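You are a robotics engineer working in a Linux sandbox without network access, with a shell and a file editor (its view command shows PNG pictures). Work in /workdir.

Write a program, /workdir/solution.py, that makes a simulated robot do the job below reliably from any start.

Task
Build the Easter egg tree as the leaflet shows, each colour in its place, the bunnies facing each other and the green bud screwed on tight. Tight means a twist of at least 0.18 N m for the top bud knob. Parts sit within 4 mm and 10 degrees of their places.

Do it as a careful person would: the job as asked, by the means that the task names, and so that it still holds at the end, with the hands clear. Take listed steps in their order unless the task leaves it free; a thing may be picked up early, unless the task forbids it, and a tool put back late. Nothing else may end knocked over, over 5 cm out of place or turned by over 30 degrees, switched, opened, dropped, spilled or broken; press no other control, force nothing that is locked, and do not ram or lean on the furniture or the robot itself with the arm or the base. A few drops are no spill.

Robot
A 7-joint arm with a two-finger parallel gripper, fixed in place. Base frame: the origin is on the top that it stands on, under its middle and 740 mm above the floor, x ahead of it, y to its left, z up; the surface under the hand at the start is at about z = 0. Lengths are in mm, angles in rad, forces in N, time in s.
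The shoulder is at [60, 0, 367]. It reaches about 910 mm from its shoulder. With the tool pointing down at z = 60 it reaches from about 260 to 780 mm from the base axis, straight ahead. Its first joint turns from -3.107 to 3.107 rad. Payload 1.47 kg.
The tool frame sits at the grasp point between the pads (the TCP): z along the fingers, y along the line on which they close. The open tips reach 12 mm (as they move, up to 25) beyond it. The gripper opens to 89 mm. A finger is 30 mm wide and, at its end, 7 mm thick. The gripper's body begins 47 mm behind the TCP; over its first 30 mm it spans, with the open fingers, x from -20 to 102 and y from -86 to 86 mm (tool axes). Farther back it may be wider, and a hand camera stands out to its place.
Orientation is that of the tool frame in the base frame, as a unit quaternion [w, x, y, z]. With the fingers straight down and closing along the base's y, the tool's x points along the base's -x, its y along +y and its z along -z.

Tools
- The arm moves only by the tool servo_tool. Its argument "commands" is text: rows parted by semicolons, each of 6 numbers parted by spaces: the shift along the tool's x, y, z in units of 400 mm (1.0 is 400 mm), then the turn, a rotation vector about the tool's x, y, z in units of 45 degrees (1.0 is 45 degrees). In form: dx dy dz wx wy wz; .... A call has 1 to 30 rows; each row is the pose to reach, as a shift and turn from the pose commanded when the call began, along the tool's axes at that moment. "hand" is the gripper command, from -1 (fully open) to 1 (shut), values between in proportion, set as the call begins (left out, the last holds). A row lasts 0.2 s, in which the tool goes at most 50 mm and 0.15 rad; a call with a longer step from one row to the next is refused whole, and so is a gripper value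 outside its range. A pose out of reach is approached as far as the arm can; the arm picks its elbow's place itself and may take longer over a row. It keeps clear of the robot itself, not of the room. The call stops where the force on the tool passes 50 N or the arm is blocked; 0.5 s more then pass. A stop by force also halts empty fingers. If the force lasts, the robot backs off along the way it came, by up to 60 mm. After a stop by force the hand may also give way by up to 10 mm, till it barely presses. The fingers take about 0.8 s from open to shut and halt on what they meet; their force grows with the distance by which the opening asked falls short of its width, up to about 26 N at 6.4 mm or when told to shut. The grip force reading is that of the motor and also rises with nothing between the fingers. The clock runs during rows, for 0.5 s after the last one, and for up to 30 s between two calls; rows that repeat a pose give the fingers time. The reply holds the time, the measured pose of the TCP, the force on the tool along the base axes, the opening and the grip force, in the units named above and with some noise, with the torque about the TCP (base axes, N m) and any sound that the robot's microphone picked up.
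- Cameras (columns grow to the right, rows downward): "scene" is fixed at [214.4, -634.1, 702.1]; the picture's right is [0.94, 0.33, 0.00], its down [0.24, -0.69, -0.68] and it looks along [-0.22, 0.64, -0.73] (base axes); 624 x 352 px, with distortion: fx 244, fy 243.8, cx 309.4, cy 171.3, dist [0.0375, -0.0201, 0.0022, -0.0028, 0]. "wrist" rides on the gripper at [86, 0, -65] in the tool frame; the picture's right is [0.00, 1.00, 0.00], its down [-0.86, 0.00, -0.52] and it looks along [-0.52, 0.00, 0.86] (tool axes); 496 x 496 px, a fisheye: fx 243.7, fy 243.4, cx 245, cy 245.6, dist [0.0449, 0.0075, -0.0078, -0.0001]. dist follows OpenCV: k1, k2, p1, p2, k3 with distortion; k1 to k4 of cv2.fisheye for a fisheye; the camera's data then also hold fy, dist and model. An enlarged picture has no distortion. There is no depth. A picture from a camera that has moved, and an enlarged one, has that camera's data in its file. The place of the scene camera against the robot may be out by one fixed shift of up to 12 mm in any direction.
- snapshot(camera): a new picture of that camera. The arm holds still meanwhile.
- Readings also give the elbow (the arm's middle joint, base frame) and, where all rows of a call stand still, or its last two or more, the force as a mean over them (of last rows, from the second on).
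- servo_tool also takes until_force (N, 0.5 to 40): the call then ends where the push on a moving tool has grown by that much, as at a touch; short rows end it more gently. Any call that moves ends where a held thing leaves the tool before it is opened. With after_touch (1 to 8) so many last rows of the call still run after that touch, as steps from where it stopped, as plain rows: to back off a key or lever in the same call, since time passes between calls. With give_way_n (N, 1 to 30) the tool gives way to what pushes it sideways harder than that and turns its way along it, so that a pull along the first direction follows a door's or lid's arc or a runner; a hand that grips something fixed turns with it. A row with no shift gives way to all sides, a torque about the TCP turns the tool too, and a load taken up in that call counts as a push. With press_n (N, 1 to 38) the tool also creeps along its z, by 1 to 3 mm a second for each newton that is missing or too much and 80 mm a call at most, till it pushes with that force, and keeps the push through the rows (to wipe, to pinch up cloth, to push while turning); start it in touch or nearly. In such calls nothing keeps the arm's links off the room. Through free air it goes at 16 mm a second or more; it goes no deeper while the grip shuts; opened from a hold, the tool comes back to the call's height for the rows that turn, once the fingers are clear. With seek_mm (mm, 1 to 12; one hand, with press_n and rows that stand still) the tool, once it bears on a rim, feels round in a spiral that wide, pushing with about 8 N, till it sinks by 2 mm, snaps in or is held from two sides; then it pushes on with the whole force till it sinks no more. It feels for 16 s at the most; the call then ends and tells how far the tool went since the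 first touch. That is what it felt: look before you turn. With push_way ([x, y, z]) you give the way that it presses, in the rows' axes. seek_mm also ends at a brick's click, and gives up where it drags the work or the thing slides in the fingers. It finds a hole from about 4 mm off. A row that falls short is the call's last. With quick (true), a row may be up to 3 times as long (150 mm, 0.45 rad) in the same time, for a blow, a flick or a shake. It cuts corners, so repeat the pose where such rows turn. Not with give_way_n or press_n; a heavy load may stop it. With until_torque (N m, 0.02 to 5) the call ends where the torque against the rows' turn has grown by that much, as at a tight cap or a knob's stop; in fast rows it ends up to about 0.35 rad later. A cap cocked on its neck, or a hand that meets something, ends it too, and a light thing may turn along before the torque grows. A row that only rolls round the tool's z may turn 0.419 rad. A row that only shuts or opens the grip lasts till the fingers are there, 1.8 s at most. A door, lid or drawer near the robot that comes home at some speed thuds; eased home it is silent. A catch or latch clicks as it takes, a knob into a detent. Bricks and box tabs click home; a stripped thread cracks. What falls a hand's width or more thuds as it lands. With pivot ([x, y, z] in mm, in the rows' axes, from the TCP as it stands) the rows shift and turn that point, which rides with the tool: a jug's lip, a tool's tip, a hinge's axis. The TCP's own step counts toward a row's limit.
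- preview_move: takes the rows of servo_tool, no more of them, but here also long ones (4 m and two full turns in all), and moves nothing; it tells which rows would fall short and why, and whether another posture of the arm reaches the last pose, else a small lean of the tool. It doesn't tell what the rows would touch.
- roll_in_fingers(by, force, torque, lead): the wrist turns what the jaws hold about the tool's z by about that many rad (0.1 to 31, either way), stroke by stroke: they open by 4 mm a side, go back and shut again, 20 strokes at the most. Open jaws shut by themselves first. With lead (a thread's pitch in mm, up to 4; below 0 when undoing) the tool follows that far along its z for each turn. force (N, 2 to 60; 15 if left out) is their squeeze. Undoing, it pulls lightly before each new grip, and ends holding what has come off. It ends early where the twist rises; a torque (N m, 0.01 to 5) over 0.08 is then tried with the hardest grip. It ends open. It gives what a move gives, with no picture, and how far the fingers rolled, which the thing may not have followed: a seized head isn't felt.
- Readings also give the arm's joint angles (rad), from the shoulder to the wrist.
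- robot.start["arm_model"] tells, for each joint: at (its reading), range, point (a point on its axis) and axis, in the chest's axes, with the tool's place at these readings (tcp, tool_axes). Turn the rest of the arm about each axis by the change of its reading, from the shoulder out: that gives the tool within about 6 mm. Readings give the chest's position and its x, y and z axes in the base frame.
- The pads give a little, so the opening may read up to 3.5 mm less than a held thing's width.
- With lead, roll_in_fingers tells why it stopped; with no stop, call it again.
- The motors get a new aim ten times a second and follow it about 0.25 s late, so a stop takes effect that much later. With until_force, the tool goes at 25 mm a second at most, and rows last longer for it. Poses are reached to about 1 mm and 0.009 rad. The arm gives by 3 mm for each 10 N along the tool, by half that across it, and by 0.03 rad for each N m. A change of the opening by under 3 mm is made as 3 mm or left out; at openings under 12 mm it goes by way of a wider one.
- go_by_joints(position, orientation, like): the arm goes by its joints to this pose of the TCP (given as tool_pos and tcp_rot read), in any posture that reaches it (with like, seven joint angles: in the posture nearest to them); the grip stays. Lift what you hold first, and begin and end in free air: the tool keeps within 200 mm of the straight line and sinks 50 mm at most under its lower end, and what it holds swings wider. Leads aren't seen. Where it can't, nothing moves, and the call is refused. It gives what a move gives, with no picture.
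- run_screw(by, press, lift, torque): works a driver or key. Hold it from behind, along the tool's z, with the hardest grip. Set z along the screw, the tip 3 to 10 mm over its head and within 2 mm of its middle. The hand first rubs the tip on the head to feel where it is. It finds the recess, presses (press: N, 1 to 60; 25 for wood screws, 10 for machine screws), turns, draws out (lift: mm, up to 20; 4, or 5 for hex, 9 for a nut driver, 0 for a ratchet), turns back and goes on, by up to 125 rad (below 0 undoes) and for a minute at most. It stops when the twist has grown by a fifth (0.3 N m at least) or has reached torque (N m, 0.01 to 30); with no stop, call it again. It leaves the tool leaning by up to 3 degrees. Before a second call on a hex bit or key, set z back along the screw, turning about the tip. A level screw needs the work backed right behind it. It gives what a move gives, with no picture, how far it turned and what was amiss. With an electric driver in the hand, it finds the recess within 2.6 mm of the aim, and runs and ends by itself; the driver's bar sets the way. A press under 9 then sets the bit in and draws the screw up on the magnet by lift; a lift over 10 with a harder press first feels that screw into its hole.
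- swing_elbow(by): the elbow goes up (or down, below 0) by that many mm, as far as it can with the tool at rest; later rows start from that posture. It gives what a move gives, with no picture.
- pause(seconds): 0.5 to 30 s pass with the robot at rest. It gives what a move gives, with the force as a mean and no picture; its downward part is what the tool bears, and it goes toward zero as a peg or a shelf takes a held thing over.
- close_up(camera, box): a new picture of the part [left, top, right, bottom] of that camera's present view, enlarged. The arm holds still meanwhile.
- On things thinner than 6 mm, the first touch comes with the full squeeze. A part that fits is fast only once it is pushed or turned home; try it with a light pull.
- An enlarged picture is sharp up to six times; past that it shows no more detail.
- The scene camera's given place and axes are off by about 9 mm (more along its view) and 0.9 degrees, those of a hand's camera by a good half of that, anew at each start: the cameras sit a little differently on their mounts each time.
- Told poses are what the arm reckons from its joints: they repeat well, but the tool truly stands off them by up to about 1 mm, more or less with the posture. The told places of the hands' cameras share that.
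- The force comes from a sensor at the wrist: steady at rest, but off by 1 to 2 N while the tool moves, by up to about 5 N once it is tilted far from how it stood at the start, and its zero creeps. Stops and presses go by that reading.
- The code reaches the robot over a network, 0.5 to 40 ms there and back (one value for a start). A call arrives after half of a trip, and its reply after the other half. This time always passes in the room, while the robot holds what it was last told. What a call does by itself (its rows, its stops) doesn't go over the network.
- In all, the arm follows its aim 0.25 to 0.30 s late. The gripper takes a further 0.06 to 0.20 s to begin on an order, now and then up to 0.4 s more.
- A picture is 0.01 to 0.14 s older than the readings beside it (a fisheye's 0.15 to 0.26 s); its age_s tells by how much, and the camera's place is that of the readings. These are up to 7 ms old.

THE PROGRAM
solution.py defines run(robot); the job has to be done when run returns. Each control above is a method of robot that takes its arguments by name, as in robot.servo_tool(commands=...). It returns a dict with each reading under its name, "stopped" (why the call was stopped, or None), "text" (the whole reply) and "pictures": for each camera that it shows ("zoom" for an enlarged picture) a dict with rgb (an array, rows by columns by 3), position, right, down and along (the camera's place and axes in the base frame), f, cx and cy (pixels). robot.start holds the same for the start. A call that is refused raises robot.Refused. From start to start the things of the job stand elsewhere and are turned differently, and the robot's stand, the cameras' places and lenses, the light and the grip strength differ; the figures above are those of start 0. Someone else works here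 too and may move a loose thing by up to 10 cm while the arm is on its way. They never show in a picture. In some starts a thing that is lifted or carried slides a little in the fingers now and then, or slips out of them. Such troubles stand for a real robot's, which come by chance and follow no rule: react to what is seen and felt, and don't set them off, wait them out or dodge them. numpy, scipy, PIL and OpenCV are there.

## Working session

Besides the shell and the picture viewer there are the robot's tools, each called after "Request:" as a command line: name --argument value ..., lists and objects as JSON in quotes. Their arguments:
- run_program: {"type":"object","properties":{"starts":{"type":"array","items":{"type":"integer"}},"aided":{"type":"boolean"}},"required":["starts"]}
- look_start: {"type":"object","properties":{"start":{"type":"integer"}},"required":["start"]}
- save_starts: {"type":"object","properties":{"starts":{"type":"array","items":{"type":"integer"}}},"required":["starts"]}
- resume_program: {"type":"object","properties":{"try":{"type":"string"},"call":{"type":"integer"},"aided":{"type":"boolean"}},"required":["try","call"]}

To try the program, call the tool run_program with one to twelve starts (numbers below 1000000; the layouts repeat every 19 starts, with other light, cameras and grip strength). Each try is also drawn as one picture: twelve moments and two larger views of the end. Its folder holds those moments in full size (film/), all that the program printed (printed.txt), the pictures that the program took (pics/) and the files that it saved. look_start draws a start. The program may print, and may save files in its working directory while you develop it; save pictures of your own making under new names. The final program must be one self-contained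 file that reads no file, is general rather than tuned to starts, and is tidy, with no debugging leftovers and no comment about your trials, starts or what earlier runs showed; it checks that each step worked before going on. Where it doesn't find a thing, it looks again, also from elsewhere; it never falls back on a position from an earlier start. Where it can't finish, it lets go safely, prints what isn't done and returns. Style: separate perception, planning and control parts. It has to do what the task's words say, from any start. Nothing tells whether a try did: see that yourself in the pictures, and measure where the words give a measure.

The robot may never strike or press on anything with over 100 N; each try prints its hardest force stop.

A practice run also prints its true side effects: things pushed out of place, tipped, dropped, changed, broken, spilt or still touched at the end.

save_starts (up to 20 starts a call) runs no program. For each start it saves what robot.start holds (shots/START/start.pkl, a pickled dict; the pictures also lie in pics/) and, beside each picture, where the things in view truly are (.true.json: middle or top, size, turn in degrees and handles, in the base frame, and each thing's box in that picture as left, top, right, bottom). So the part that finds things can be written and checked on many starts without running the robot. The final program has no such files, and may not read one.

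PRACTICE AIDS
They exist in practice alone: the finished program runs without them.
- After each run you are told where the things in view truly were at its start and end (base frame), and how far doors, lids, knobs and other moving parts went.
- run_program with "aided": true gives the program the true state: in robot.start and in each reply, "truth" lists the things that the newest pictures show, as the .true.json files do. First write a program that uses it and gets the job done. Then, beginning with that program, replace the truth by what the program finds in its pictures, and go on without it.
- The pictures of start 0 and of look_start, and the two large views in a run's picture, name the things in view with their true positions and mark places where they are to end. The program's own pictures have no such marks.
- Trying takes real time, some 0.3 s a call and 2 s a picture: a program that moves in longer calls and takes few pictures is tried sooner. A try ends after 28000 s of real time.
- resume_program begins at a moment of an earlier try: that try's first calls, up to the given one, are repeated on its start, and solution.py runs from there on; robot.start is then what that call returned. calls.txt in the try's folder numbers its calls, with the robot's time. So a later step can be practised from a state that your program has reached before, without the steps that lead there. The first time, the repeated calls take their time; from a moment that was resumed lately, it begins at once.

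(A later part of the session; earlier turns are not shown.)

```bash
cd /workdir && ls && wc -l src/* && cat src/a_geometry.py src/b_kit.py
```

```text
dev
pics
runs
shots
solution.py
src
start0
tmp
  153 src/a_geometry.py
  186 src/b_kit.py
  499 src/c_perception.py
  363 src/d_planning.py
 1201 total
"""Builds the Easter egg tree with one arm and the camera on its hand.

Sections: geometry, the kit, perception, planning, control, and the job itself.
Lengths are in mm and angles in degrees unless a name says otherwise; poses are 4 x 4 matrices.
"""
import functools
import itertools
from dataclasses import dataclass, field

import cv2
import numpy as np
from scipy.spatial.transform import Rotation

# ======================================================================================
# Geometry
# ======================================================================================

inv = np.linalg.inv
norm = np.linalg.norm


def pose(position=(0, 0, 0), rotation=None):
    matrix = np.eye(4)
    matrix[:3, 3] = position
    if rotation is not None:
        matrix[:3, :3] = rotation
    return matrix


def shift(x=0.0, y=0.0, z=0.0):
    return pose((x, y, z))


def turn(axis, angle):
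    i, j = {"x": (1, 2), "y": (2, 0), "z": (0, 1)}[axis]
    matrix = np.eye(4)
    matrix[i, i] = matrix[j, j] = np.cos(np.radians(angle))
    matrix[j, i] = np.sin(np.radians(angle))
    matrix[i, j] = -matrix[j, i]
    return matrix


def from_vector(v):
    """The pose for a shift and a rotation vector (rad)."""
    return pose(v[:3], Rotation.from_rotvec(v[3:]).as_matrix())


def to_vector(matrix):
    return np.r_[matrix[:3, 3], Rotation.from_matrix(matrix[:3, :3]).as_rotvec()]


def apply(matrix, points):
    return np.asarray(points, float) @ matrix[:3, :3].T + matrix[:3, 3]


def unit(v):
    return v / (norm(v, axis=-1, keepdims=True) + 1e-12)


def wrap(angle):
    return (angle + 180) % 360 - 180


def heading(v):
    return np.degrees(np.arctan2(v[1], v[0]))


def angle_between(a, b):
    return np.degrees(np.arccos(np.clip(unit(a) @ unit(b), -1, 1)))


def circle(radius, centre=(0, 0), n=32):
    a = np.arange(n) * 2 * np.pi / n
    return np.c_[np.cos(a), np.sin(a)] * radius + centre


def rectangle(length, width, centre=(0, 0), corner=0.0):
    signs = np.array([[1, 1], [-1, 1], [-1, -1], [1, -1]])
    corners = signs * [length / 2 - corner, width / 2 - corner] + centre
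    if not corner:
        return corners
    arcs = (np.arange(4)[:, None] + np.linspace(0, 1, 7)) * np.pi / 2
    return (corners[:, None] + corner * np.dstack([np.cos(arcs), np.sin(arcs)])).reshape(-1, 2)


def ellipse(x, y, a, b, angle=0.0):
    return circle(1, n=28) * [a, b] @ turn("z", angle)[:2, :2].T + [x, y]


class Solid:
    """A convex piece of one colour, lofted through rings of equally many points."""

    def __init__(self, rings, colour=None):
        rings = np.asarray(rings, float)
        count, n, _ = rings.shape
        self.colour = colour
        self.points = points = rings.reshape(-1, 3)
        self.centre = points.mean(0)
        self.radius = norm(points - self.centre, axis=1).max()
        ring, i = np.mgrid[:count, :n]
        this, after, before = ring * n + i, ring * n + (i + 1) % n, ring * n + (i - 1) % n
        sides = np.cross(points[after[1:]] - points[this[:-1]], points[this[1:]] - points[after[:-1]])
        cap = np.cross(rings[0], np.roll(rings[0], 1, 0)).sum(0)
        normals = unit(np.r_[sides.reshape(-1, 3), [cap, cap]])
        anchors = np.r_[points[this[:-1].ravel()], rings[[0, -1], 0]]
        self.normals = normals * np.sign(((anchors - self.centre) * normals).sum(1))[:, None]
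        self.offsets = (self.normals * anchors).sum(1)
        bottom, top = (count - 1) * n, (count - 1) * n + 1
        below, above = np.where(ring == 0, bottom, this - n), np.where(ring == count - 1, top, this)
        self.edges = np.r_[np.c_[this.ravel(), after.ravel()], np.c_[this[:-1].ravel(), this[1:].ravel()]]
        self.faces = np.r_[np.c_[below.ravel(), above.ravel()], np.c_[this[:-1].ravel(), before[:-1].ravel()]]

    def outline(self, eye):
        """The ends of the edges that bound the solid as it is seen from eye."""
        front = (self.normals @ eye > self.offsets)[self.faces]
        return self.points[self.edges[front[:, 0] != front[:, 1]]]

    def hides(self, eye, points, margin):
        """Which of the points lie in or behind the solid, grown by margin."""
        rays, to_centre = points - eye, self.centre - eye
        along = np.clip(rays @ to_centre / (rays * rays).sum(1), 0, 1)
        near = norm(along[:, None] * rays - to_centre, axis=1) < self.radius + 2 * margin
        if near.any():
            rate = rays[near] @ self.normals.T + 1e-9
            crossing = (self.offsets + margin - self.normals @ eye) / rate
            near[near] = np.where(rate < 0, crossing, 0).max(1) < np.where(rate > 0, crossing, 1).min(1).clip(max=1)
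        return near


class Rim:
    """The edge of an opening that is darker than the face round it; it faces +z, or -z with side -1."""

    colour = None

    def __init__(self, polygon, z, side=1):
        self.points = np.c_[polygon, np.full(len(polygon), z)]
        self.centre, self.side = self.points.mean(0), side

    def outline(self, eye):
        seen = self.side * unit(eye - self.centre)[2] > 0.15
        return np.stack([self.points, np.roll(self.points, 1, 0)], 1)[: len(self.points) * seen]


def prism(polygon, low, high, colour=None, bevel=0.0, frame=np.eye(4)):
    """A polygon drawn out along the z of frame, with bevelled edges if asked for."""
    middle, half = (polygon.max(0) + polygon.min(0)) / 2, np.ptp(polygon, axis=0) / 2
    levels = [(low, bevel), (low + bevel, 0), (high - bevel, 0), (high, bevel)] if bevel else [(low, 0), (high, 0)]
    rings = [np.c_[middle + (polygon - middle) * (1 - inset / half), np.full(len(polygon), z)] for z, inset in levels]
    return Solid(apply(frame, rings), colour)


def lathe(profile, colour=None, centre=(0, 0), n=32):
    return Solid([np.c_[circle(r, centre, n), np.full(n, z)] for r, z in profile], colour)


# ======================================================================================
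# The kit, the leaflet's plan and the shape of the robot
# ======================================================================================

UPRIGHT = np.eye(4)
SIDEWAYS = turn("x", 90)  # draws a polygon in x and z out along y

STAND_TOP, POST_TOP, STUD_TOP = 20.0, 178.0, 194.0
POST = (0.0, 20.0)
SLOT_X, RECESS_X, FRONT_ROW_Y = 90.0, 43.0, -34.0
SLOT_DEPTH, RECESS_DEPTH = 12.0, 10.0
BRANCH_THICKNESS, PEG_TOP = 12.0, 23.0
THREAD_LEAD, TIGHT_TORQUE = 1.25, 0.18


@dataclass(eq=False)
class Block:
    """An upright box with rounded corners, in its own frame: what the planner keeps clear of."""

    frame: np.ndarray
    half: np.ndarray
    corner: float = 0.0


def block(length, width, low, high, centre=(0, 0), corner=0.0):
    return Block(shift(*centre, (low + high) / 2), np.array([length, width, high - low]) / 2, corner)


def column(radius, low, high, centre=(0, 0)):
    return block(2 * radius, 2 * radius, low, high, centre, radius)


@dataclass(eq=False)
class Kind:
    """A kind of thing. Its frame has the origin under its middle, and z up as it stands."""

    name: str
    colour: str
    solids: list
    blocks: list = field(default_factory=list)
    rims: list = field(default_factory=list)
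    period: float = 0.0  # the turn about z after which it is the same again; 0 if it is round
    lying: list = field(default_factory=list)  # the turns that lay it down in its other ways of resting

    def __post_init__(self):
        self.points = np.vstack([solid.points for solid in self.solids])
        self.centre = (self.points.max(0) + self.points.min(0)) / 2
        self.radius = norm(self.points - self.centre, axis=1).max()

    def resting(self, attitude):
        """The pose in which it rests in that attitude on z = 0, with its middle over the origin."""
        x, y, _ = apply(attitude, self.centre)
        return shift(-x, -y, -apply(attitude, self.points)[:, 2].min()) @ attitude


def egg_kind(colour):
    t = np.linspace(np.arccos(1 - 3.65 / 22.63), np.pi - 0.08, 18)
    z = -np.cos(t)
    profile = np.c_[16.1 * np.sin(t) * (1 - 0.14 * z - 0.02 * z * z), (z + 1) * 22.63 - 3.65]
    return Kind(colour + " egg", colour, [lathe(profile, colour)],
                [column(16.2, 0, 31), column(11, 31, 41.5)], lying=[turn("y", 90)])


def sleeve_kind(name, height):
    wall = lathe([(12.25, 0), (13.75, 1.5), (13.75, height - 1.5), (12.25, height)], "brown")
    bore = [Rim(circle(9), height - 1.2), Rim(circle(9), 1.2, -1)]
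    return Kind(name, "brown", [wall], [column(13.75, 0, height)], bore, lying=[turn("y", 90)])


def branch_kind(name, length, pegs):
    places = [(side * x, 0) for x in pegs for side in (-1, 1)]
    peg = [(3, BRANCH_THICKNESS), (3, PEG_TOP - 1.2), (2, PEG_TOP)]
    solids = [prism(rectangle(length, 28, corner=12), 0, BRANCH_THICKNESS, "white", bevel=0.6)]
    solids += [lathe(peg, "timber", place, 12) for place in places]
    blocks = [block(length, 28, 0, BRANCH_THICKNESS, corner=12)] + [column(3, 0, PEG_TOP, place) for place in places]
    return Kind(name, "white", solids, blocks, [Rim(rectangle(12.6, 12.6), BRANCH_THICKNESS)], period=180)


def bunny_kind(colour):
    pieces = [(rectangle(30, 14, (0, 7)), 7), (ellipse(-1.9, 25.4, 18.6, 15.8), 7), (ellipse(13.2, 43.3, 11.75, 8.9), 7),
              (ellipse(-20.5, 24, 5, 5), 4.6), (ellipse(3.3, 60.2, 3.7, 13.4, 21), 4.6),
              (ellipse(11, 63.6, 3.4, 11.7, -1), 4.6)]
    solids = [prism(polygon, -half, half, colour, 0.7, SIDEWAYS) for polygon, half in pieces]
    blocks = [block(30, 14, 0, 14), block(51, 14, 12, 52), block(20, 10, 52, 76, (4.5, 0))]
    return Kind(colour + " bunny", colour, solids, blocks, period=360, lying=[turn("x", 90), turn("x", -90)])


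EGGS = {colour: egg_kind(colour) for colour in ("blue", "pink", "yellow", "purple")}
SHORT_SLEEVE, LONG_SLEEVE = sleeve_kind("short sleeve", 22), sleeve_kind("long sleeve", 50)
LONG_BRANCH = branch_kind("long branch", 250, (60, 108))
MEDIUM_BRANCH = branch_kind("medium branch", 176, (70,))
SHORT_BRANCH = branch_kind("short branch", 144, (56,))
WHITE_BUNNY, BROWN_BUNNY = bunny_kind("white"), bunny_kind("brown")
TULIP = Kind(
    "tulip", "clay",
    [lathe([(12, 0), (12.7, 0.8), (12.7, 10)], "clay"), lathe([(12.7, 10), (14.3, 22)], "clay"),
     lathe([(16, 22), (16, 27)], "clay"), lathe([(2, 27), (2, 43)], None, n=8),
     lathe([(2.5, 43), (7.95, 47), (8.8, 53), (6.4, 61)], "red", n=12)],
    [column(14, 0, 22), column(16, 22, 27), column(9, 27, 61)], lying=[turn("y", 81.5), turn("y", 103)])
BUD = Kind(
    "bud", "leaf",
    [lathe([(13, 0), (14, 1), (14, 16)], "leaf"),
     lathe([(14, 16), (15.6, 22), (15.6, 32), (11, 41.4), (1.5, 52.2)], "leaf")],
    [column(15.6, 0, 40), column(10, 40, 52)], [Rim(circle(4), 0.5, -1)], lying=[turn("y", 88)])
STAND = Kind(
    "stand", "green",
    [prism(rectangle(260, 120, corner=20), 0, STAND_TOP, "green", bevel=0.3),
     prism(rectangle(12, 12, POST, 0.9), STAND_TOP, POST_TOP, "timber"),
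     lathe([(4, POST_TOP), (4, STUD_TOP - 1), (3, STUD_TOP)], "white", POST, 16)],
    [block(260, 120, 0, STAND_TOP, corner=20), block(12, 12, 0, POST_TOP, POST), column(4, 0, STUD_TOP, POST)],
    [Rim(polygon, STAND_TOP) for side in (-1, 1) for polygon in
     (rectangle(32.2, 16.1, (side * SLOT_X, FRONT_ROW_Y)), circle(14.15, (side * RECESS_X, FRONT_ROW_Y)))],
    period=360)


def leaflet_kind():
    """A card that leans back from its foot line, at y = -103, on a prop."""
    leaves = [shift(0, foot, 0) @ turn("x", np.degrees(np.arctan2(foot - 29, 266))) for foot in (-103, 103)]
    lengths = [np.hypot(foot - 29, 266) for foot in (-103, 103)]
    return Kind("leaflet", "white",
                [prism(rectangle(420, 2), 0, length, "white", frame=leaf) for leaf, length in zip(leaves, lengths)],
                [Block(leaves[0] @ shift(0, 50, lengths[0] / 2), np.array([215, 55, lengths[0] / 2 + 5])),
                 block(430, 120, 0, 272, (0, 80))], period=360)


LEAFLET = leaflet_kind()

FIRST_AXIS = np.array([60.0, 0.0, 0.0])
ROBOT_BASE = Kind(
    "robot base", "dark",
    [prism(rectangle(277, 348, (0.5, 44)), 72, 100), lathe([(80, 0), (80, 72)], None, FIRST_AXIS[:2], 16),
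     lathe([(66, 100), (52, 420)], None, FIRST_AXIS[:2], 16), lathe([(45, 100), (30, 420)], None, (-110, 170), 12)],
    [block(275, 346, 72, 100, (0.5, 44)), column(78, 0, 72, FIRST_AXIS[:2]), column(64, 100, 112, FIRST_AXIS[:2]),
     column(48, 100, 420, FIRST_AXIS[:2]), column(40, 100, 900, (-110, 170))])

CAMERA_MOUNT = pose((86.3, 0, -64.5), np.array([[0, 1, 0], [-0.8559, 0, -0.5172], [-0.5172, 0, 0.8559]]).T)
WIDEST_GAP = 88.8


def fingertip(gap):
    """How far the fingertips reach beyond the tool's origin."""
    return np.sqrt(55**2 - (gap / 2 - 9) ** 2) - 29.9


def fingers_kind(gap):
    """The fingers as the camera sees them; the links and the housing, without colour, only hide things."""
    tip, solids = fingertip(gap), []
    for side in (-1, 1):
        inner, frame = gap / 2, turn("x", -90) if side > 0 else turn("z", 180) @ turn("x", -90)
        solids += [prism(rectangle(30.4, 37.3, (0, 20.45 - tip), 4), inner, inner + 2, "dark", frame=frame),
                   prism(rectangle(31, 40, (0, 20 - tip), 2), inner + 2, inner + 7.07, "dark", frame=frame),
                   prism(rectangle(34, 26, (0, 33 - tip)), inner + 2, inner + 14, frame=frame),
                   prism(rectangle(44, 50, (0, 60 - tip)), inner - 2, inner + 50, frame=frame)]
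    solids.append(prism(rectangle(56, 130, (4, 0)), -70, -44))
    return Kind("fingers", "dark", solids)


@dataclass(eq=False)
class Step:
    """One part of the leaflet: its kind, its place in the stand's frame, and the step that it rests on."""

    kind: Kind
    seat: np.ndarray
    support: "Step" = None


def leaflet_steps():
    steps = [Step(WHITE_BUNNY, shift(-SLOT_X, FRONT_ROW_Y, STAND_TOP - SLOT_DEPTH)),
             Step(BROWN_BUNNY, shift(SLOT_X, FRONT_ROW_Y, STAND_TOP - SLOT_DEPTH) @ turn("z", 180))]
    steps += [Step(TULIP, shift(side * RECESS_X, FRONT_ROW_Y, STAND_TOP - RECESS_DEPTH)) for side in (-1, 1)]
    height = STAND_TOP
    tiers = [(SHORT_SLEEVE, LONG_BRANCH, 0, {"pink": 60, "blue": 108}),
             (LONG_SLEEVE, MEDIUM_BRANCH, 90, {"yellow": 70}), (LONG_SLEEVE, SHORT_BRANCH, 0, {"purple": 56})]
    for sleeve, kind, angle, eggs in tiers:
        steps.append(Step(sleeve, shift(*POST, height)))
        height += np.ptp(sleeve.points[:, 2])
        branch = Step(kind, shift(*POST, height) @ turn("z", angle))
        steps.append(branch)
        height += BRANCH_THICKNESS
        if kind is SHORT_BRANCH:
            steps.append(Step(BUD, shift(*POST, height)))
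        steps += [Step(EGGS[colour], branch.seat @ shift(side * x, 0, BRANCH_THICKNESS), branch)
                  for colour, x in eggs.items() for side in (-1, 1)]
    return steps
```

```bash
cd /workdir && cat src/c_perception.py
```

```text
# ======================================================================================
# Perception
# ======================================================================================

# Each colour: log(R/G) and log(B/G) against the table's wood, their spread, and the range of its log brightness.
COLOURS = {
    "wood": (0.0, 0.0, 0.035, -0.8, 0.6), "timber": (0.15, -0.18, 0.035, -0.7, 0.4),
    "brown": (0.24, -0.17, 0.06, -2.0, -0.4), "clay": (0.44, -0.18, 0.06, -1.3, 0.2),
    "red": (1.05, 0.2, 0.17, -1.6, 0.2), "white": (-0.1, 0.21, 0.04, -0.7, 1.0),
    "green": (-0.38, -0.24, 0.06, -1.4, 0.4), "leaf": (-0.66, -0.3, 0.08, -1.8, 0.2),
    "blue": (-0.54, 0.5, 0.11, -1.2, 0.6), "purple": (0.1, 0.7, 0.1, -1.2, 0.6),
    "pink": (0.36, 0.37, 0.08, -1.0, 0.6), "yellow": (0.02, -0.75, 0.12, -1.2, 0.5),
    "dark": (-0.08, 0.15, 0.1, -5.0, -1.2),
}
COLOUR_INDEX = {name: i for i, name in enumerate(COLOURS)}
COLOUR_TABLE = np.array(list(COLOURS.values()), np.float32).T
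LOOKALIKES = {"brown": ["timber"], "timber": ["brown"], "clay": ["red"], "green": ["leaf"], "leaf": ["green"]}


@dataclass(eq=False)
class Thing:
    """A thing of some kind at a pose: in the base frame, or in the tool's frame if it is in the hand."""

    kind: Kind
    pose: np.ndarray
    in_hand: bool = False

    @property
    def centre(self):
        return apply(self.pose, self.kind.centre)

    @property
    def upright(self):
        return self.pose[2, 2] > 0.9


def log_colour(rgb):
    logs = np.log(np.maximum(rgb, 0) + 3)
    return logs[..., 0] - logs[..., 1], logs[..., 2] - logs[..., 1], logs.mean(-1)


def wood_colour(images):
    """The log colour of the table in these pictures, or None where too little of it shows."""
    u, v, light = log_colour(np.concatenate([image[::3, ::3].reshape(-1, 3) for image in images]).astype(np.float32))
    wood = (u > 0.02) & (u < 0.25) & (v < -0.16) & (v > -0.42) & (light > 4.1)
    return np.array([np.median(channel[wood]) for channel in (u, v, light)]) if wood.mean() > 0.04 else None


class Camera:
    """What is known of the hand camera: the error of its mount and the colour of the table's wood."""

    def __init__(self):
        self.error = np.eye(4)
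        self.wood = np.array([0.13, -0.27, 4.8])

    @property
    def mount(self):
        return CAMERA_MOUNT @ self.error


class View:
    """A picture of the hand camera, with the pose and the opening of the hand that took it."""

    def __init__(self, camera, picture, gap):
        self.camera, self.picture, self.gap = camera, picture, gap
        left, _, right = np.linalg.svd(np.c_[picture["right"], picture["down"], picture["along"]])
        self.tool = pose(picture["position"], left @ right) @ inv(CAMERA_MOUNT)
        self.place = tuple(np.round(np.asarray(picture["position"]) / 2))
        self.image = cv2.GaussianBlur(picture["rgb"].astype(np.float32), (0, 0), 0.7)
        self.size = np.array(self.image.shape[1::-1])
        wood = wood_colour([self.image])
        self.wood_light = camera.wood[2] if wood is None else wood[2]

    def sees(self, thing):
        """The pose of a thing in the camera's frame."""
        return inv(self.camera.mount if thing.in_hand else self.tool @ self.camera.mount) @ thing.pose

    def pixels(self, points):
        return project(self.picture, points)

    def contains(self, pixels, border):
        inside = ((pixels > border) & (pixels < self.size - 1 - border)).all(-1)
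        if self.picture.get("model") == "fisheye":
            inside &= norm(pixels - self.size / 2, axis=-1) < 0.53 * self.size[0]
        return inside

    def shares(self, rgb):
        """For each pixel, how likely each of the colours is."""
        u, v, light = (channel[..., None] for channel in log_colour(rgb))
        mean_u, mean_v, spread, darkest, brightest = COLOUR_TABLE
        variance = spread**2 + (1.5 * np.exp(-light)) ** 2
        light = light - np.float32(self.wood_light)
        u, v = u - np.float32(self.camera.wood[0]), v - np.float32(self.camera.wood[1])
        misfit = np.sqrt(((u - mean_u) ** 2 + (v - mean_v) ** 2) / (variance + 0.05**2)
                         + (light - np.clip(light, darkest, brightest)) ** 2 / 0.2**2)
        likelihood = np.exp(-2.5 * (misfit - misfit.min(-1, keepdims=True)))
        return likelihood / likelihood.sum(-1, keepdims=True)


def project(picture, points):
    """The pixels of points that are given in the camera's frame."""
    if picture.get("model") == "fisheye":
        off_axis = np.hypot(points[..., 0], points[..., 1]) + 1e-9
        angle = np.arctan2(off_axis, points[..., 2]).clip(max=1.5)
        plane = points[..., :2] * (angle * np.polyval([*picture["dist"][3::-1], 1], angle**2) / off_axis)[..., None]
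    else:
        plane = points[..., :2] / np.maximum(points[..., 2:], 1.0)
    return plane * [picture["f"], picture.get("fy", picture["f"])] + [picture["cx"], picture["cy"]]


def share_of(shares, colour):
    return sum(shares[..., COLOUR_INDEX[name]] for name in [colour, *LOOKALIKES.get(colour, [])])


def sample(image, pixels, how=cv2.INTER_LINEAR):
    pixels = pixels.astype(np.float32)
    return cv2.remap(image, pixels[..., 0], pixels[..., 1], how, borderMode=cv2.BORDER_REPLICATE)


def hidden(view, points, things, margin):
    """Which points, given in the camera's frame, one of the things covers."""
    covered = np.zeros(len(points), bool)
    directions = unit(points)
    for thing in things:
        frame = view.sees(thing)
        centre = apply(frame, thing.kind.centre)
        near = ~covered & (norm(np.cross(directions, centre), axis=1) < thing.kind.radius + 2 * margin)
        if near.any():
            back = inv(frame)
            local = apply(back, points[near])
            covered[near] = np.any([solid.hides(back[:3, 3], local, margin) for solid in thing.kind.solids], 0)
    return covered


# ---- Fitting models to the edges in pictures ----------------------------------------------------


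class Guess:
    """A thing whose pose is to be fitted. spread: how far it may be off along and about the axes of frame."""

    def __init__(self, thing, spread, frame=None, views=None):
        self.thing, self.first, self.views = thing, thing.pose, views
        self.frame = pose(thing.centre) if frame is None else frame
        self.spread = np.r_[spread[:3], np.radians(spread[3:])]
        self.support = 0.0  # the share of its outline that lies on edges of the pictures

    def move(self, change):
        self.thing.pose = self.frame @ from_vector(change) @ inv(self.frame) @ self.first


def outline_samples(view, thing, others, spacing):
    """Points on the visible outline of a thing: (piece, points in its frame, pixels, outward normals)."""
    frame = view.sees(thing)
    eye = inv(frame)[:3, 3]
    for piece in [solid for solid in thing.kind.solids if solid.colour] + thing.kind.rims:
        ends = piece.outline(eye)
        ends = ends[(apply(frame, ends)[..., 2] > 15).all(1)]
        if not len(ends):
            continue
        lengths = norm(np.diff(view.pixels(apply(frame, ends)), axis=1)[:, 0], axis=1).clip(1e-6, 3000)
        total = np.cumsum(lengths)
        at = np.arange(spacing / 2, total[-1], spacing)
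        edge = np.searchsorted(total, at)
        way = ends[edge, 1] - ends[edge, 0]
        points = ends[edge, 1] - ((total[edge] - at) / lengths[edge])[:, None] * way
        pixels = view.pixels(apply(frame, points))
        keep = view.contains(pixels, 8)
        for solid in thing.kind.solids:
            if solid is not piece and isinstance(piece, Solid) and keep.any():
                keep[keep] = ~solid.hides(eye, points[keep], 0.25)
        if keep.any():
            keep[keep] = ~hidden(view, apply(frame, points[keep]), others, 0.6)
        if keep.any():
            points, pixels, way = points[keep], pixels[keep], unit(way[keep])
            normals = unit(view.pixels(apply(frame, points + 0.1 * way)) - pixels)[:, ::-1] * [1, -1]
            inward = view.pixels(apply(frame, points + 0.1 * unit(piece.centre - points))) - pixels
            yield piece, points, pixels, -normals * np.sign((normals * inward).sum(1))[:, None]


def find_edges(view, colour, pixels, normals, reach):
    """Along each normal, the offset to the edge where that colour ends (None: where a dark opening ends)."""
    steps = np.arange(-np.ceil(reach.max()) - 4, np.ceil(reach.max()) + 4.1, 0.5)
    lines = pixels[:, None] + steps[:, None] * normals[:, None]
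    across = 1.5 * (normals[:, ::-1] * [1, -1])[:, None]
    profile = sum(sample(view.image, lines + k * across, cv2.INTER_CUBIC) for k in (-1, 0, 1)) / 3
    slope = profile[:, 10:-6] - profile[:, 6:-10]
    strength = norm(slope, axis=2)
    contrast = strength / (profile[:, 8:-8].mean(2) + 25)
    if colour:
        share = share_of(view.shares(profile), colour)
        fits = (share[:, :-16] + share[:, 4:-12] - share[:, 12:-4] - share[:, 16:]) / 2
    else:
        fits = (slope.sum(2) > 0) * 1.0
    steps = steps[8:-8]
    usable = (fits > 0.25) & (contrast > 0.05) & (abs(steps) <= reach[:, None])
    usable[:, 1:-1] &= (strength[:, 1:-1] >= strength[:, :-2]) & (strength[:, 1:-1] > strength[:, 2:])
    usable[:, [0, -1]] = False
    score = usable * fits * np.sqrt(contrast) * np.exp(-((steps / reach[:, None]) ** 2))
    row, best = np.arange(len(pixels)), score.argmax(1).clip(1, len(steps) - 2)
    left, peak, right = (strength[row, best + k] for k in (-1, 0, 1))
    return steps[best] + 0.25 * (left - right) / np.minimum(left - 2 * peak + right, -1e-6), usable[row, best]


def pixel_rates(view, points, normals):
    """How far the pixels go along their normals for each mm that the points go along the camera's axes."""
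    here = view.pixels(points)
    return np.stack([((view.pixels(points + 0.01 * axis) - here) * normals).sum(1) / 0.01 for axis in np.eye(3)], 1)


def match_outline(view, thing, others, reach):
    """The outline's points, the edges found for them within reach (mm), and how many were looked for."""
    found, sought = [], 0
    for piece, points, pixels, normals in outline_samples(view, thing, others, 6):
        scale = norm(pixel_rates(view, apply(view.sees(thing), points), normals), axis=1)
        offsets, ok = find_edges(view, piece.colour, pixels, normals, (reach * scale).clip(2.5, 45))
        found.append(np.c_[points, pixels + offsets[:, None] * normals, normals][ok])
        sought += len(points)
    return np.vstack(found) if found else np.zeros((0, 7)), sought


def fit(guesses, views, around=(), reaches=(4, 2, 1, 0.6), mount_spread=None):
    """Moves the guessed things, and the camera's mount if it has a spread, till outlines lie on edges.

    Each place from which pictures were taken may be a little off as well, as the arm's told poses are.
    """
    camera, first_error = views[0].camera, views[0].camera.error
    places = sorted({view.place for view in views})
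    arm_spread = np.r_[[0.25] * 3, np.radians([0.05] * 3)] * (1 if len(places) > 1 else 1e-3)
    spreads = [guess.spread for guess in guesses] + [arm_spread] * len(places)
    spreads.append(np.full(6, 1e-7) if mount_spread is None else np.r_[mount_spread[:3], np.radians(mount_spread[3:])])
    prior = 1 / np.concatenate(spreads) ** 2
    state = np.zeros((len(spreads), 6))
    for reach in reaches:
        matches = []
        for (g, guess), view in itertools.product(enumerate(guesses), views):
            if guess.views is None or view in guess.views:
                others = [thing for thing in around if thing is not guess.thing]
                if guess.thing.kind.name != "fingers":
                    others.append(Thing(fingers_kind(view.gap), UPRIGHT, True))
                place = len(guesses) + places.index(view.place)
                matches.append((g, place, view, *match_outline(view, guess.thing, others, reach)))
        for _ in range(4):
            curvature, gradient = np.diag(prior), prior * state.ravel()
            tally = np.zeros((len(guesses), 2))
            for g, place, view, found, sought in matches:
                tally[g, 1] += sought
                if not len(found):
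                    continue
                thing = guesses[g].thing
                frame = view.sees(thing) if thing.in_hand else from_vector(state[place]) @ view.sees(thing)
                points = apply(frame, found[:, :3])
                rates = pixel_rates(view, points, found[:, 5:])
                scale = norm(rates, axis=1)
                misses = ((view.pixels(points) - found[:, 3:5]) * found[:, 5:]).sum(1) / scale
                rates /= scale[:, None]
                noise = np.hypot(0.4 / scale, 0.12)
                tally[g, 0] += (abs(misses) < 3 * noise).sum()
                noise = np.maximum(noise, reach / 4)
                weights = min(1, 60 / sought) / (noise**2 + misses**2)
                to_guess = inv(guesses[g].frame) @ thing.pose @ inv(frame)
                turned = rates @ to_guess[:3, :3].T
                jacobian = np.zeros((len(points), len(spreads), 6))
                jacobian[:, g] = np.c_[turned, np.cross(apply(to_guess, points) - state[g, :3], turned)]
                jacobian[:, -1] = -np.c_[rates, np.cross(points, rates)]
                jacobian[:, place] = 0 if thing.in_hand else -jacobian[:, -1]
                jacobian = jacobian.reshape(len(points), -1)
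                curvature = curvature + jacobian.T @ (weights[:, None] * jacobian)
                gradient = gradient + jacobian.T @ (weights * misses)
            state -= np.linalg.solve(curvature, gradient).reshape(-1, 6)
            for guess, change in zip(guesses, state):
                guess.move(change)
            camera.error = first_error @ from_vector(state[-1])
    for guess, (good, sought) in zip(guesses, tally):
        guess.support = good / max(sought, 15)


# ---- Finding things by their silhouettes --------------------------------------------------------


def paint(canvas, pixels, value):
    """Fills the convex hull of the pixels."""
    hull = cv2.convexHull(np.clip(pixels, -3000, 3000).astype(np.float32))
    cv2.fillConvexPoly(canvas, np.round(hull * 16).astype(np.int32), value, cv2.LINE_8, 4)


def ground_grid(centre, cells, cell):
    """Points on a level square that reaches so many cells each way from centre; rows run along y."""
    y, x = np.mgrid[-cells:cells + 1, -cells:cells + 1] * cell
    return np.dstack([x, y, 0 * x]) + centre


class Evidence:
    """The colours in a view, less the pixels that lie beyond the table or that known things account for."""

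    def __init__(self, view, known=(), table=None):
        self.view = view
        self.camera = view.tool @ view.camera.mount
        self.shares = view.shares(view.image).astype(np.float16)
        self.colour, self.colour_share, self.plan_pixels = None, None, None
        pixels = np.dstack(np.meshgrid(*map(np.arange, view.size)))
        self.telling = view.contains(pixels, 1).astype(np.float32)
        if table:
            edge = rectangle(*(2 * table.half - 24))
            self.telling *= self.silhouette([prism(edge, -0.1, 0)], view.sees(Thing(None, table.frame)))
        self.cover(Thing(fingers_kind(view.gap), UPRIGHT, True), 5)
        for thing in known:
            self.cover(thing)

    def silhouette(self, solids, frame):
        mask = np.zeros(self.telling.shape, np.uint8)
        for solid in solids:
            ends = apply(frame, solid.outline(inv(frame)[:3, 3]))
            points = np.linspace(ends[:, 0], ends[:, 1], 2 + int(solid.radius / 6)).reshape(-1, 3)
            points[:, 2] = points[:, 2].clip(min=3)
            if (points[:, 2] > 3).any():
                paint(mask, self.view.pixels(points), 1)
        return mask

    def cover(self, thing, grow=2):
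        mask = self.silhouette(thing.kind.solids, self.view.sees(thing))
        self.telling[cv2.dilate(mask, np.ones((2 * grow + 1,) * 2, np.uint8)) > 0] = 0

    def share(self, colour):
        """How likely each pixel is to show a thing of that colour; the bore of a brown sleeve looks dark."""
        if colour != self.colour:
            self.colour, self.colour_share = colour, share_of(self.shares, colour).astype(np.float32)
            if colour == "brown":
                self.colour_share += self.shares[..., COLOUR_INDEX["dark"]]
        return self.colour_share

    def verdict(self, colour):
        """Per pixel: 1 where the colour shows, -0.8 where the bare table does, -0.4 elsewhere."""
        return 1.4 * self.share(colour) - 0.4 - 0.4 * self.shares[..., COLOUR_INDEX["wood"]]

    def pixels(self, points):
        local = apply(inv(self.camera), points)
        return np.where(local[..., 2:] > 10, self.view.pixels(local), -9).astype(np.float32)

    def read(self, image, pixels):
        """The image's values at the pixels, and whether they tell anything."""
        telling = sample(self.telling, pixels)
        return sample(image, pixels) * telling, telling

    def sharpness(self, point):
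        """Pixels for each mm at a point of the base frame; 0 where the view tells nothing near it."""
        pixels = self.pixels(ground_grid(point, 2, 10))
        telling = sample(self.telling, pixels)
        if not telling[1:4, 1:4].any() or pixels.min() == -9:
            return 0.0
        area = abs(np.linalg.det([pixels[2, 3] - pixels[2, 2], pixels[3, 2] - pixels[2, 2]]))
        return np.sqrt(area) / 10 * telling.mean()


PLAN = ground_grid((300, 0, 14), 230, 4)


def overhead_map(evidence, colour):
    """The share of a colour over the whole workplace, just above the table, as the mean of all views."""
    shares = weights = 0
    for each in evidence:
        if each.plan_pixels is None:
            each.plan_pixels = each.pixels(PLAN)
        share, telling = each.read(each.share(colour), each.plan_pixels)
        weight = (each.view.picture["f"] / 250) ** 2
        shares, weights = shares + weight * share, weights + weight * telling
    return shares / np.maximum(weights, 0.9)


@dataclass(eq=False)
class Match:
    """A pose at which a kind explains so many square mm of colour, a share fill of its silhouette."""

    kind: Kind
    pose: np.ndarray
    area: float
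    fill: float


def matches(evidence, kind, site, radius, cell):
    """The best place within radius of site for each attitude and turn of a kind, the best of all first."""
    site = np.asarray(site, float)
    ranked = sorted(((each.sharpness(site + [0, 0, 10]), i) for i, each in enumerate(evidence)), reverse=True)
    chosen = [(evidence[i], sharpness) for sharpness, i in ranked[:6] if sharpness > 0.05]
    if not chosen:
        return []
    colours = [kind.colour, *LOOKALIKES.get(kind.colour, [])]
    solids = [solid for solid in kind.solids if solid.colour in colours]
    play = int(np.ceil(radius / cell))
    half = int((kind.radius + min(np.ptp(np.vstack([s.points for s in solids])[:, 2]), 90) + 8) / cell)
    grid = ground_grid(site, half + play, cell)
    patches = [each.read(each.verdict(kind.colour), each.pixels(grid)) for each, _ in chosen]
    weights = np.array([sharpness for _, sharpness in chosen]) ** 2
    weights /= weights.sum()

    def attempt(attitude, angle):
        rest = pose(site) @ turn("z", angle) @ kind.resting(attitude)
        clouds = [apply(rest, solid.points) - site for solid in solids]
        score, shadows = 0, []
        for (each, _), (verdict, _), weight in zip(chosen, patches, weights):
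            eye, shadow = each.camera[:3, 3] - site, np.zeros((2 * half + 1,) * 2, np.float32)
            for cloud in clouds:
                stretch = eye[2] / np.maximum(eye[2] - cloud[:, 2:], 5)
                paint(shadow, (eye[:2] + (cloud[:, :2] - eye[:2]) * stretch) / cell + half, 1)
            x, y, w, h = cv2.boundingRect(shadow.astype(np.uint8))
            if w:
                window = verdict[y:y + h + 2 * play, x:x + w + 2 * play].astype(np.float32)
                score = score + weight * cv2.matchTemplate(window, shadow[y:y + h, x:x + w], cv2.TM_CCORR)
            shadows.append(shadow)
        row, col = np.unravel_index(np.argmax(score), (2 * play + 1,) * 2)
        seen = sum(weight * (shadow * telling[row:row + 2 * half + 1, col:col + 2 * half + 1]).sum()
                   for shadow, (_, telling), weight in zip(shadows, patches, weights))
        return Match(kind, shift((col - play) * cell, (row - play) * cell) @ rest,
                     np.max(score) * cell**2, np.max(score) / max(seen, 1))

    step = 7.5 if kind.radius > 60 else 20
    found = []
    for attitude in [UPRIGHT, *kind.lying]:
        period = (kind.period or step) if attitude is UPRIGHT else 360
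        tried = {angle: attempt(attitude, angle) for angle in np.arange(0, period, step)}
        best = max(tried, key=lambda angle: tried[angle].area)
        for centre in {best, (best + 180) % 360} & set(tried):
            finer = [attempt(attitude, centre + k * step / 3) for k in (-1, 1) if len(tried) > 1]
            found.append(max([tried[centre], *finer], key=lambda match: match.area))
    return sorted(found, key=lambda match: -match.area)


def blobs(evidence, colour):
    """The centres and radii of the patches of a colour on the table, the largest first."""
    _, labels, stats, _ = cv2.connectedComponentsWithStats((overhead_map(evidence, colour) > 0.4).astype(np.uint8))
    order = [i for i in np.argsort(-stats[:, cv2.CC_STAT_AREA]) if i and stats[i, cv2.CC_STAT_AREA] >= 8]
    return [cv2.minEnclosingCircle(PLAN[labels == i][:, :2].astype(np.float32)) for i in order[:12]]


@dataclass(eq=False)
class Table:
    frame: np.ndarray
    half: np.ndarray

    def margin(self, points):
        """How far inside the table's edge the points are."""
        return (self.half - abs(apply(inv(self.frame), points)[..., :2])).min(-1)


def find_table(evidence):
    """The rectangle round the well-lit wood."""
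    grid, wood, weights = ground_grid((300, 0, 0), 200, 6), 0, 0
    for each in evidence:
        lit = each.view.image.mean(2) > 0.55 * np.exp(each.view.wood_light)
        share, telling = each.read(each.share("wood") * lit, each.pixels(grid))
        wood, weights = wood + share, weights + telling
    mask = cv2.morphologyEx((wood > 0.7 * weights.clip(1)).astype(np.uint8), cv2.MORPH_OPEN, np.ones((9, 9), np.uint8))
    count, labels, stats, _ = cv2.connectedComponentsWithStats(mask)
    points = grid[np.isin(labels, [i for i in range(1, count) if stats[i, cv2.CC_STAT_AREA] > 1500])]
    if not len(points):
        return None
    angle = cv2.minAreaRect(points[:, :2].astype(np.float32))[2]
    bounds = {a: np.percentile(apply(turn("z", -a), points)[:, :2], [0.5, 99.5], axis=0)
              for a in angle + np.arange(-4, 4.1, 0.5)}
    angle = min(bounds, key=lambda a: np.ptp(bounds[a], axis=0).prod())
    return Table(turn("z", angle) @ shift(*bounds[angle].mean(0)), np.ptp(bounds[angle], axis=0) / 2 + 4)


def find_large(evidence, kind):
    """The stand or the leaflet, roughly: the best match on the largest patches of its colour."""
    found = [match for centre, radius in blobs(evidence, kind.colour)[:2] if radius > 50
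             for match in matches(evidence, kind, (*centre, 0), 100, 5)[:1]]
    best = max(found, key=lambda match: match.area, default=None)
    if best is None or best.fill < 0.3:
        return None
    return Thing(kind, matches(evidence, kind, (*best.pose[:2, 3], 0), 20, 3)[0].pose)


def find_parts(evidence, kinds, floor):
    """Loose parts of the listed kinds: again and again the match that explains most. floor: the height at a place."""
    found = []
    for colour in dict.fromkeys(kind.colour for kind in sorted(kinds, key=lambda kind: -kind.radius)):
        wanted, tried = [kind for kind in kinds if kind.colour == colour], {}
        while wanted:
            options = []
            for centre, radius in blobs(evidence, colour)[:2 * len(wanted) + 2]:
                for kind in set(wanted):
                    key = (kind, *np.round([*centre, radius]))
                    if key not in tried and radius > 0.3 * kind.radius:
                        play = 15 + max(0, radius - 0.8 * kind.radius) + max(0, kind.radius - radius) * 0.6
                        cell = 2.5 if max(play, kind.radius) > 60 else 1.5
                        tried[key] = matches(evidence, kind, (*centre, floor(centre)), play, cell)[:1]
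                    options += [match for match in tried.get(key, []) if match.fill > 0.4 and match.area > 150]
            if not options:
                break
            best = max(options, key=lambda match: match.area)
            found.append(Thing(best.kind, best.pose))
            wanted.remove(best.kind)
            for each in evidence:
                each.cover(found[-1], 1)
            tried = {key: value for key, value in tried.items()
                     if norm(np.array(key[1:3]) - found[-1].centre[:2]) > key[3] + best.kind.radius}
    return found
```

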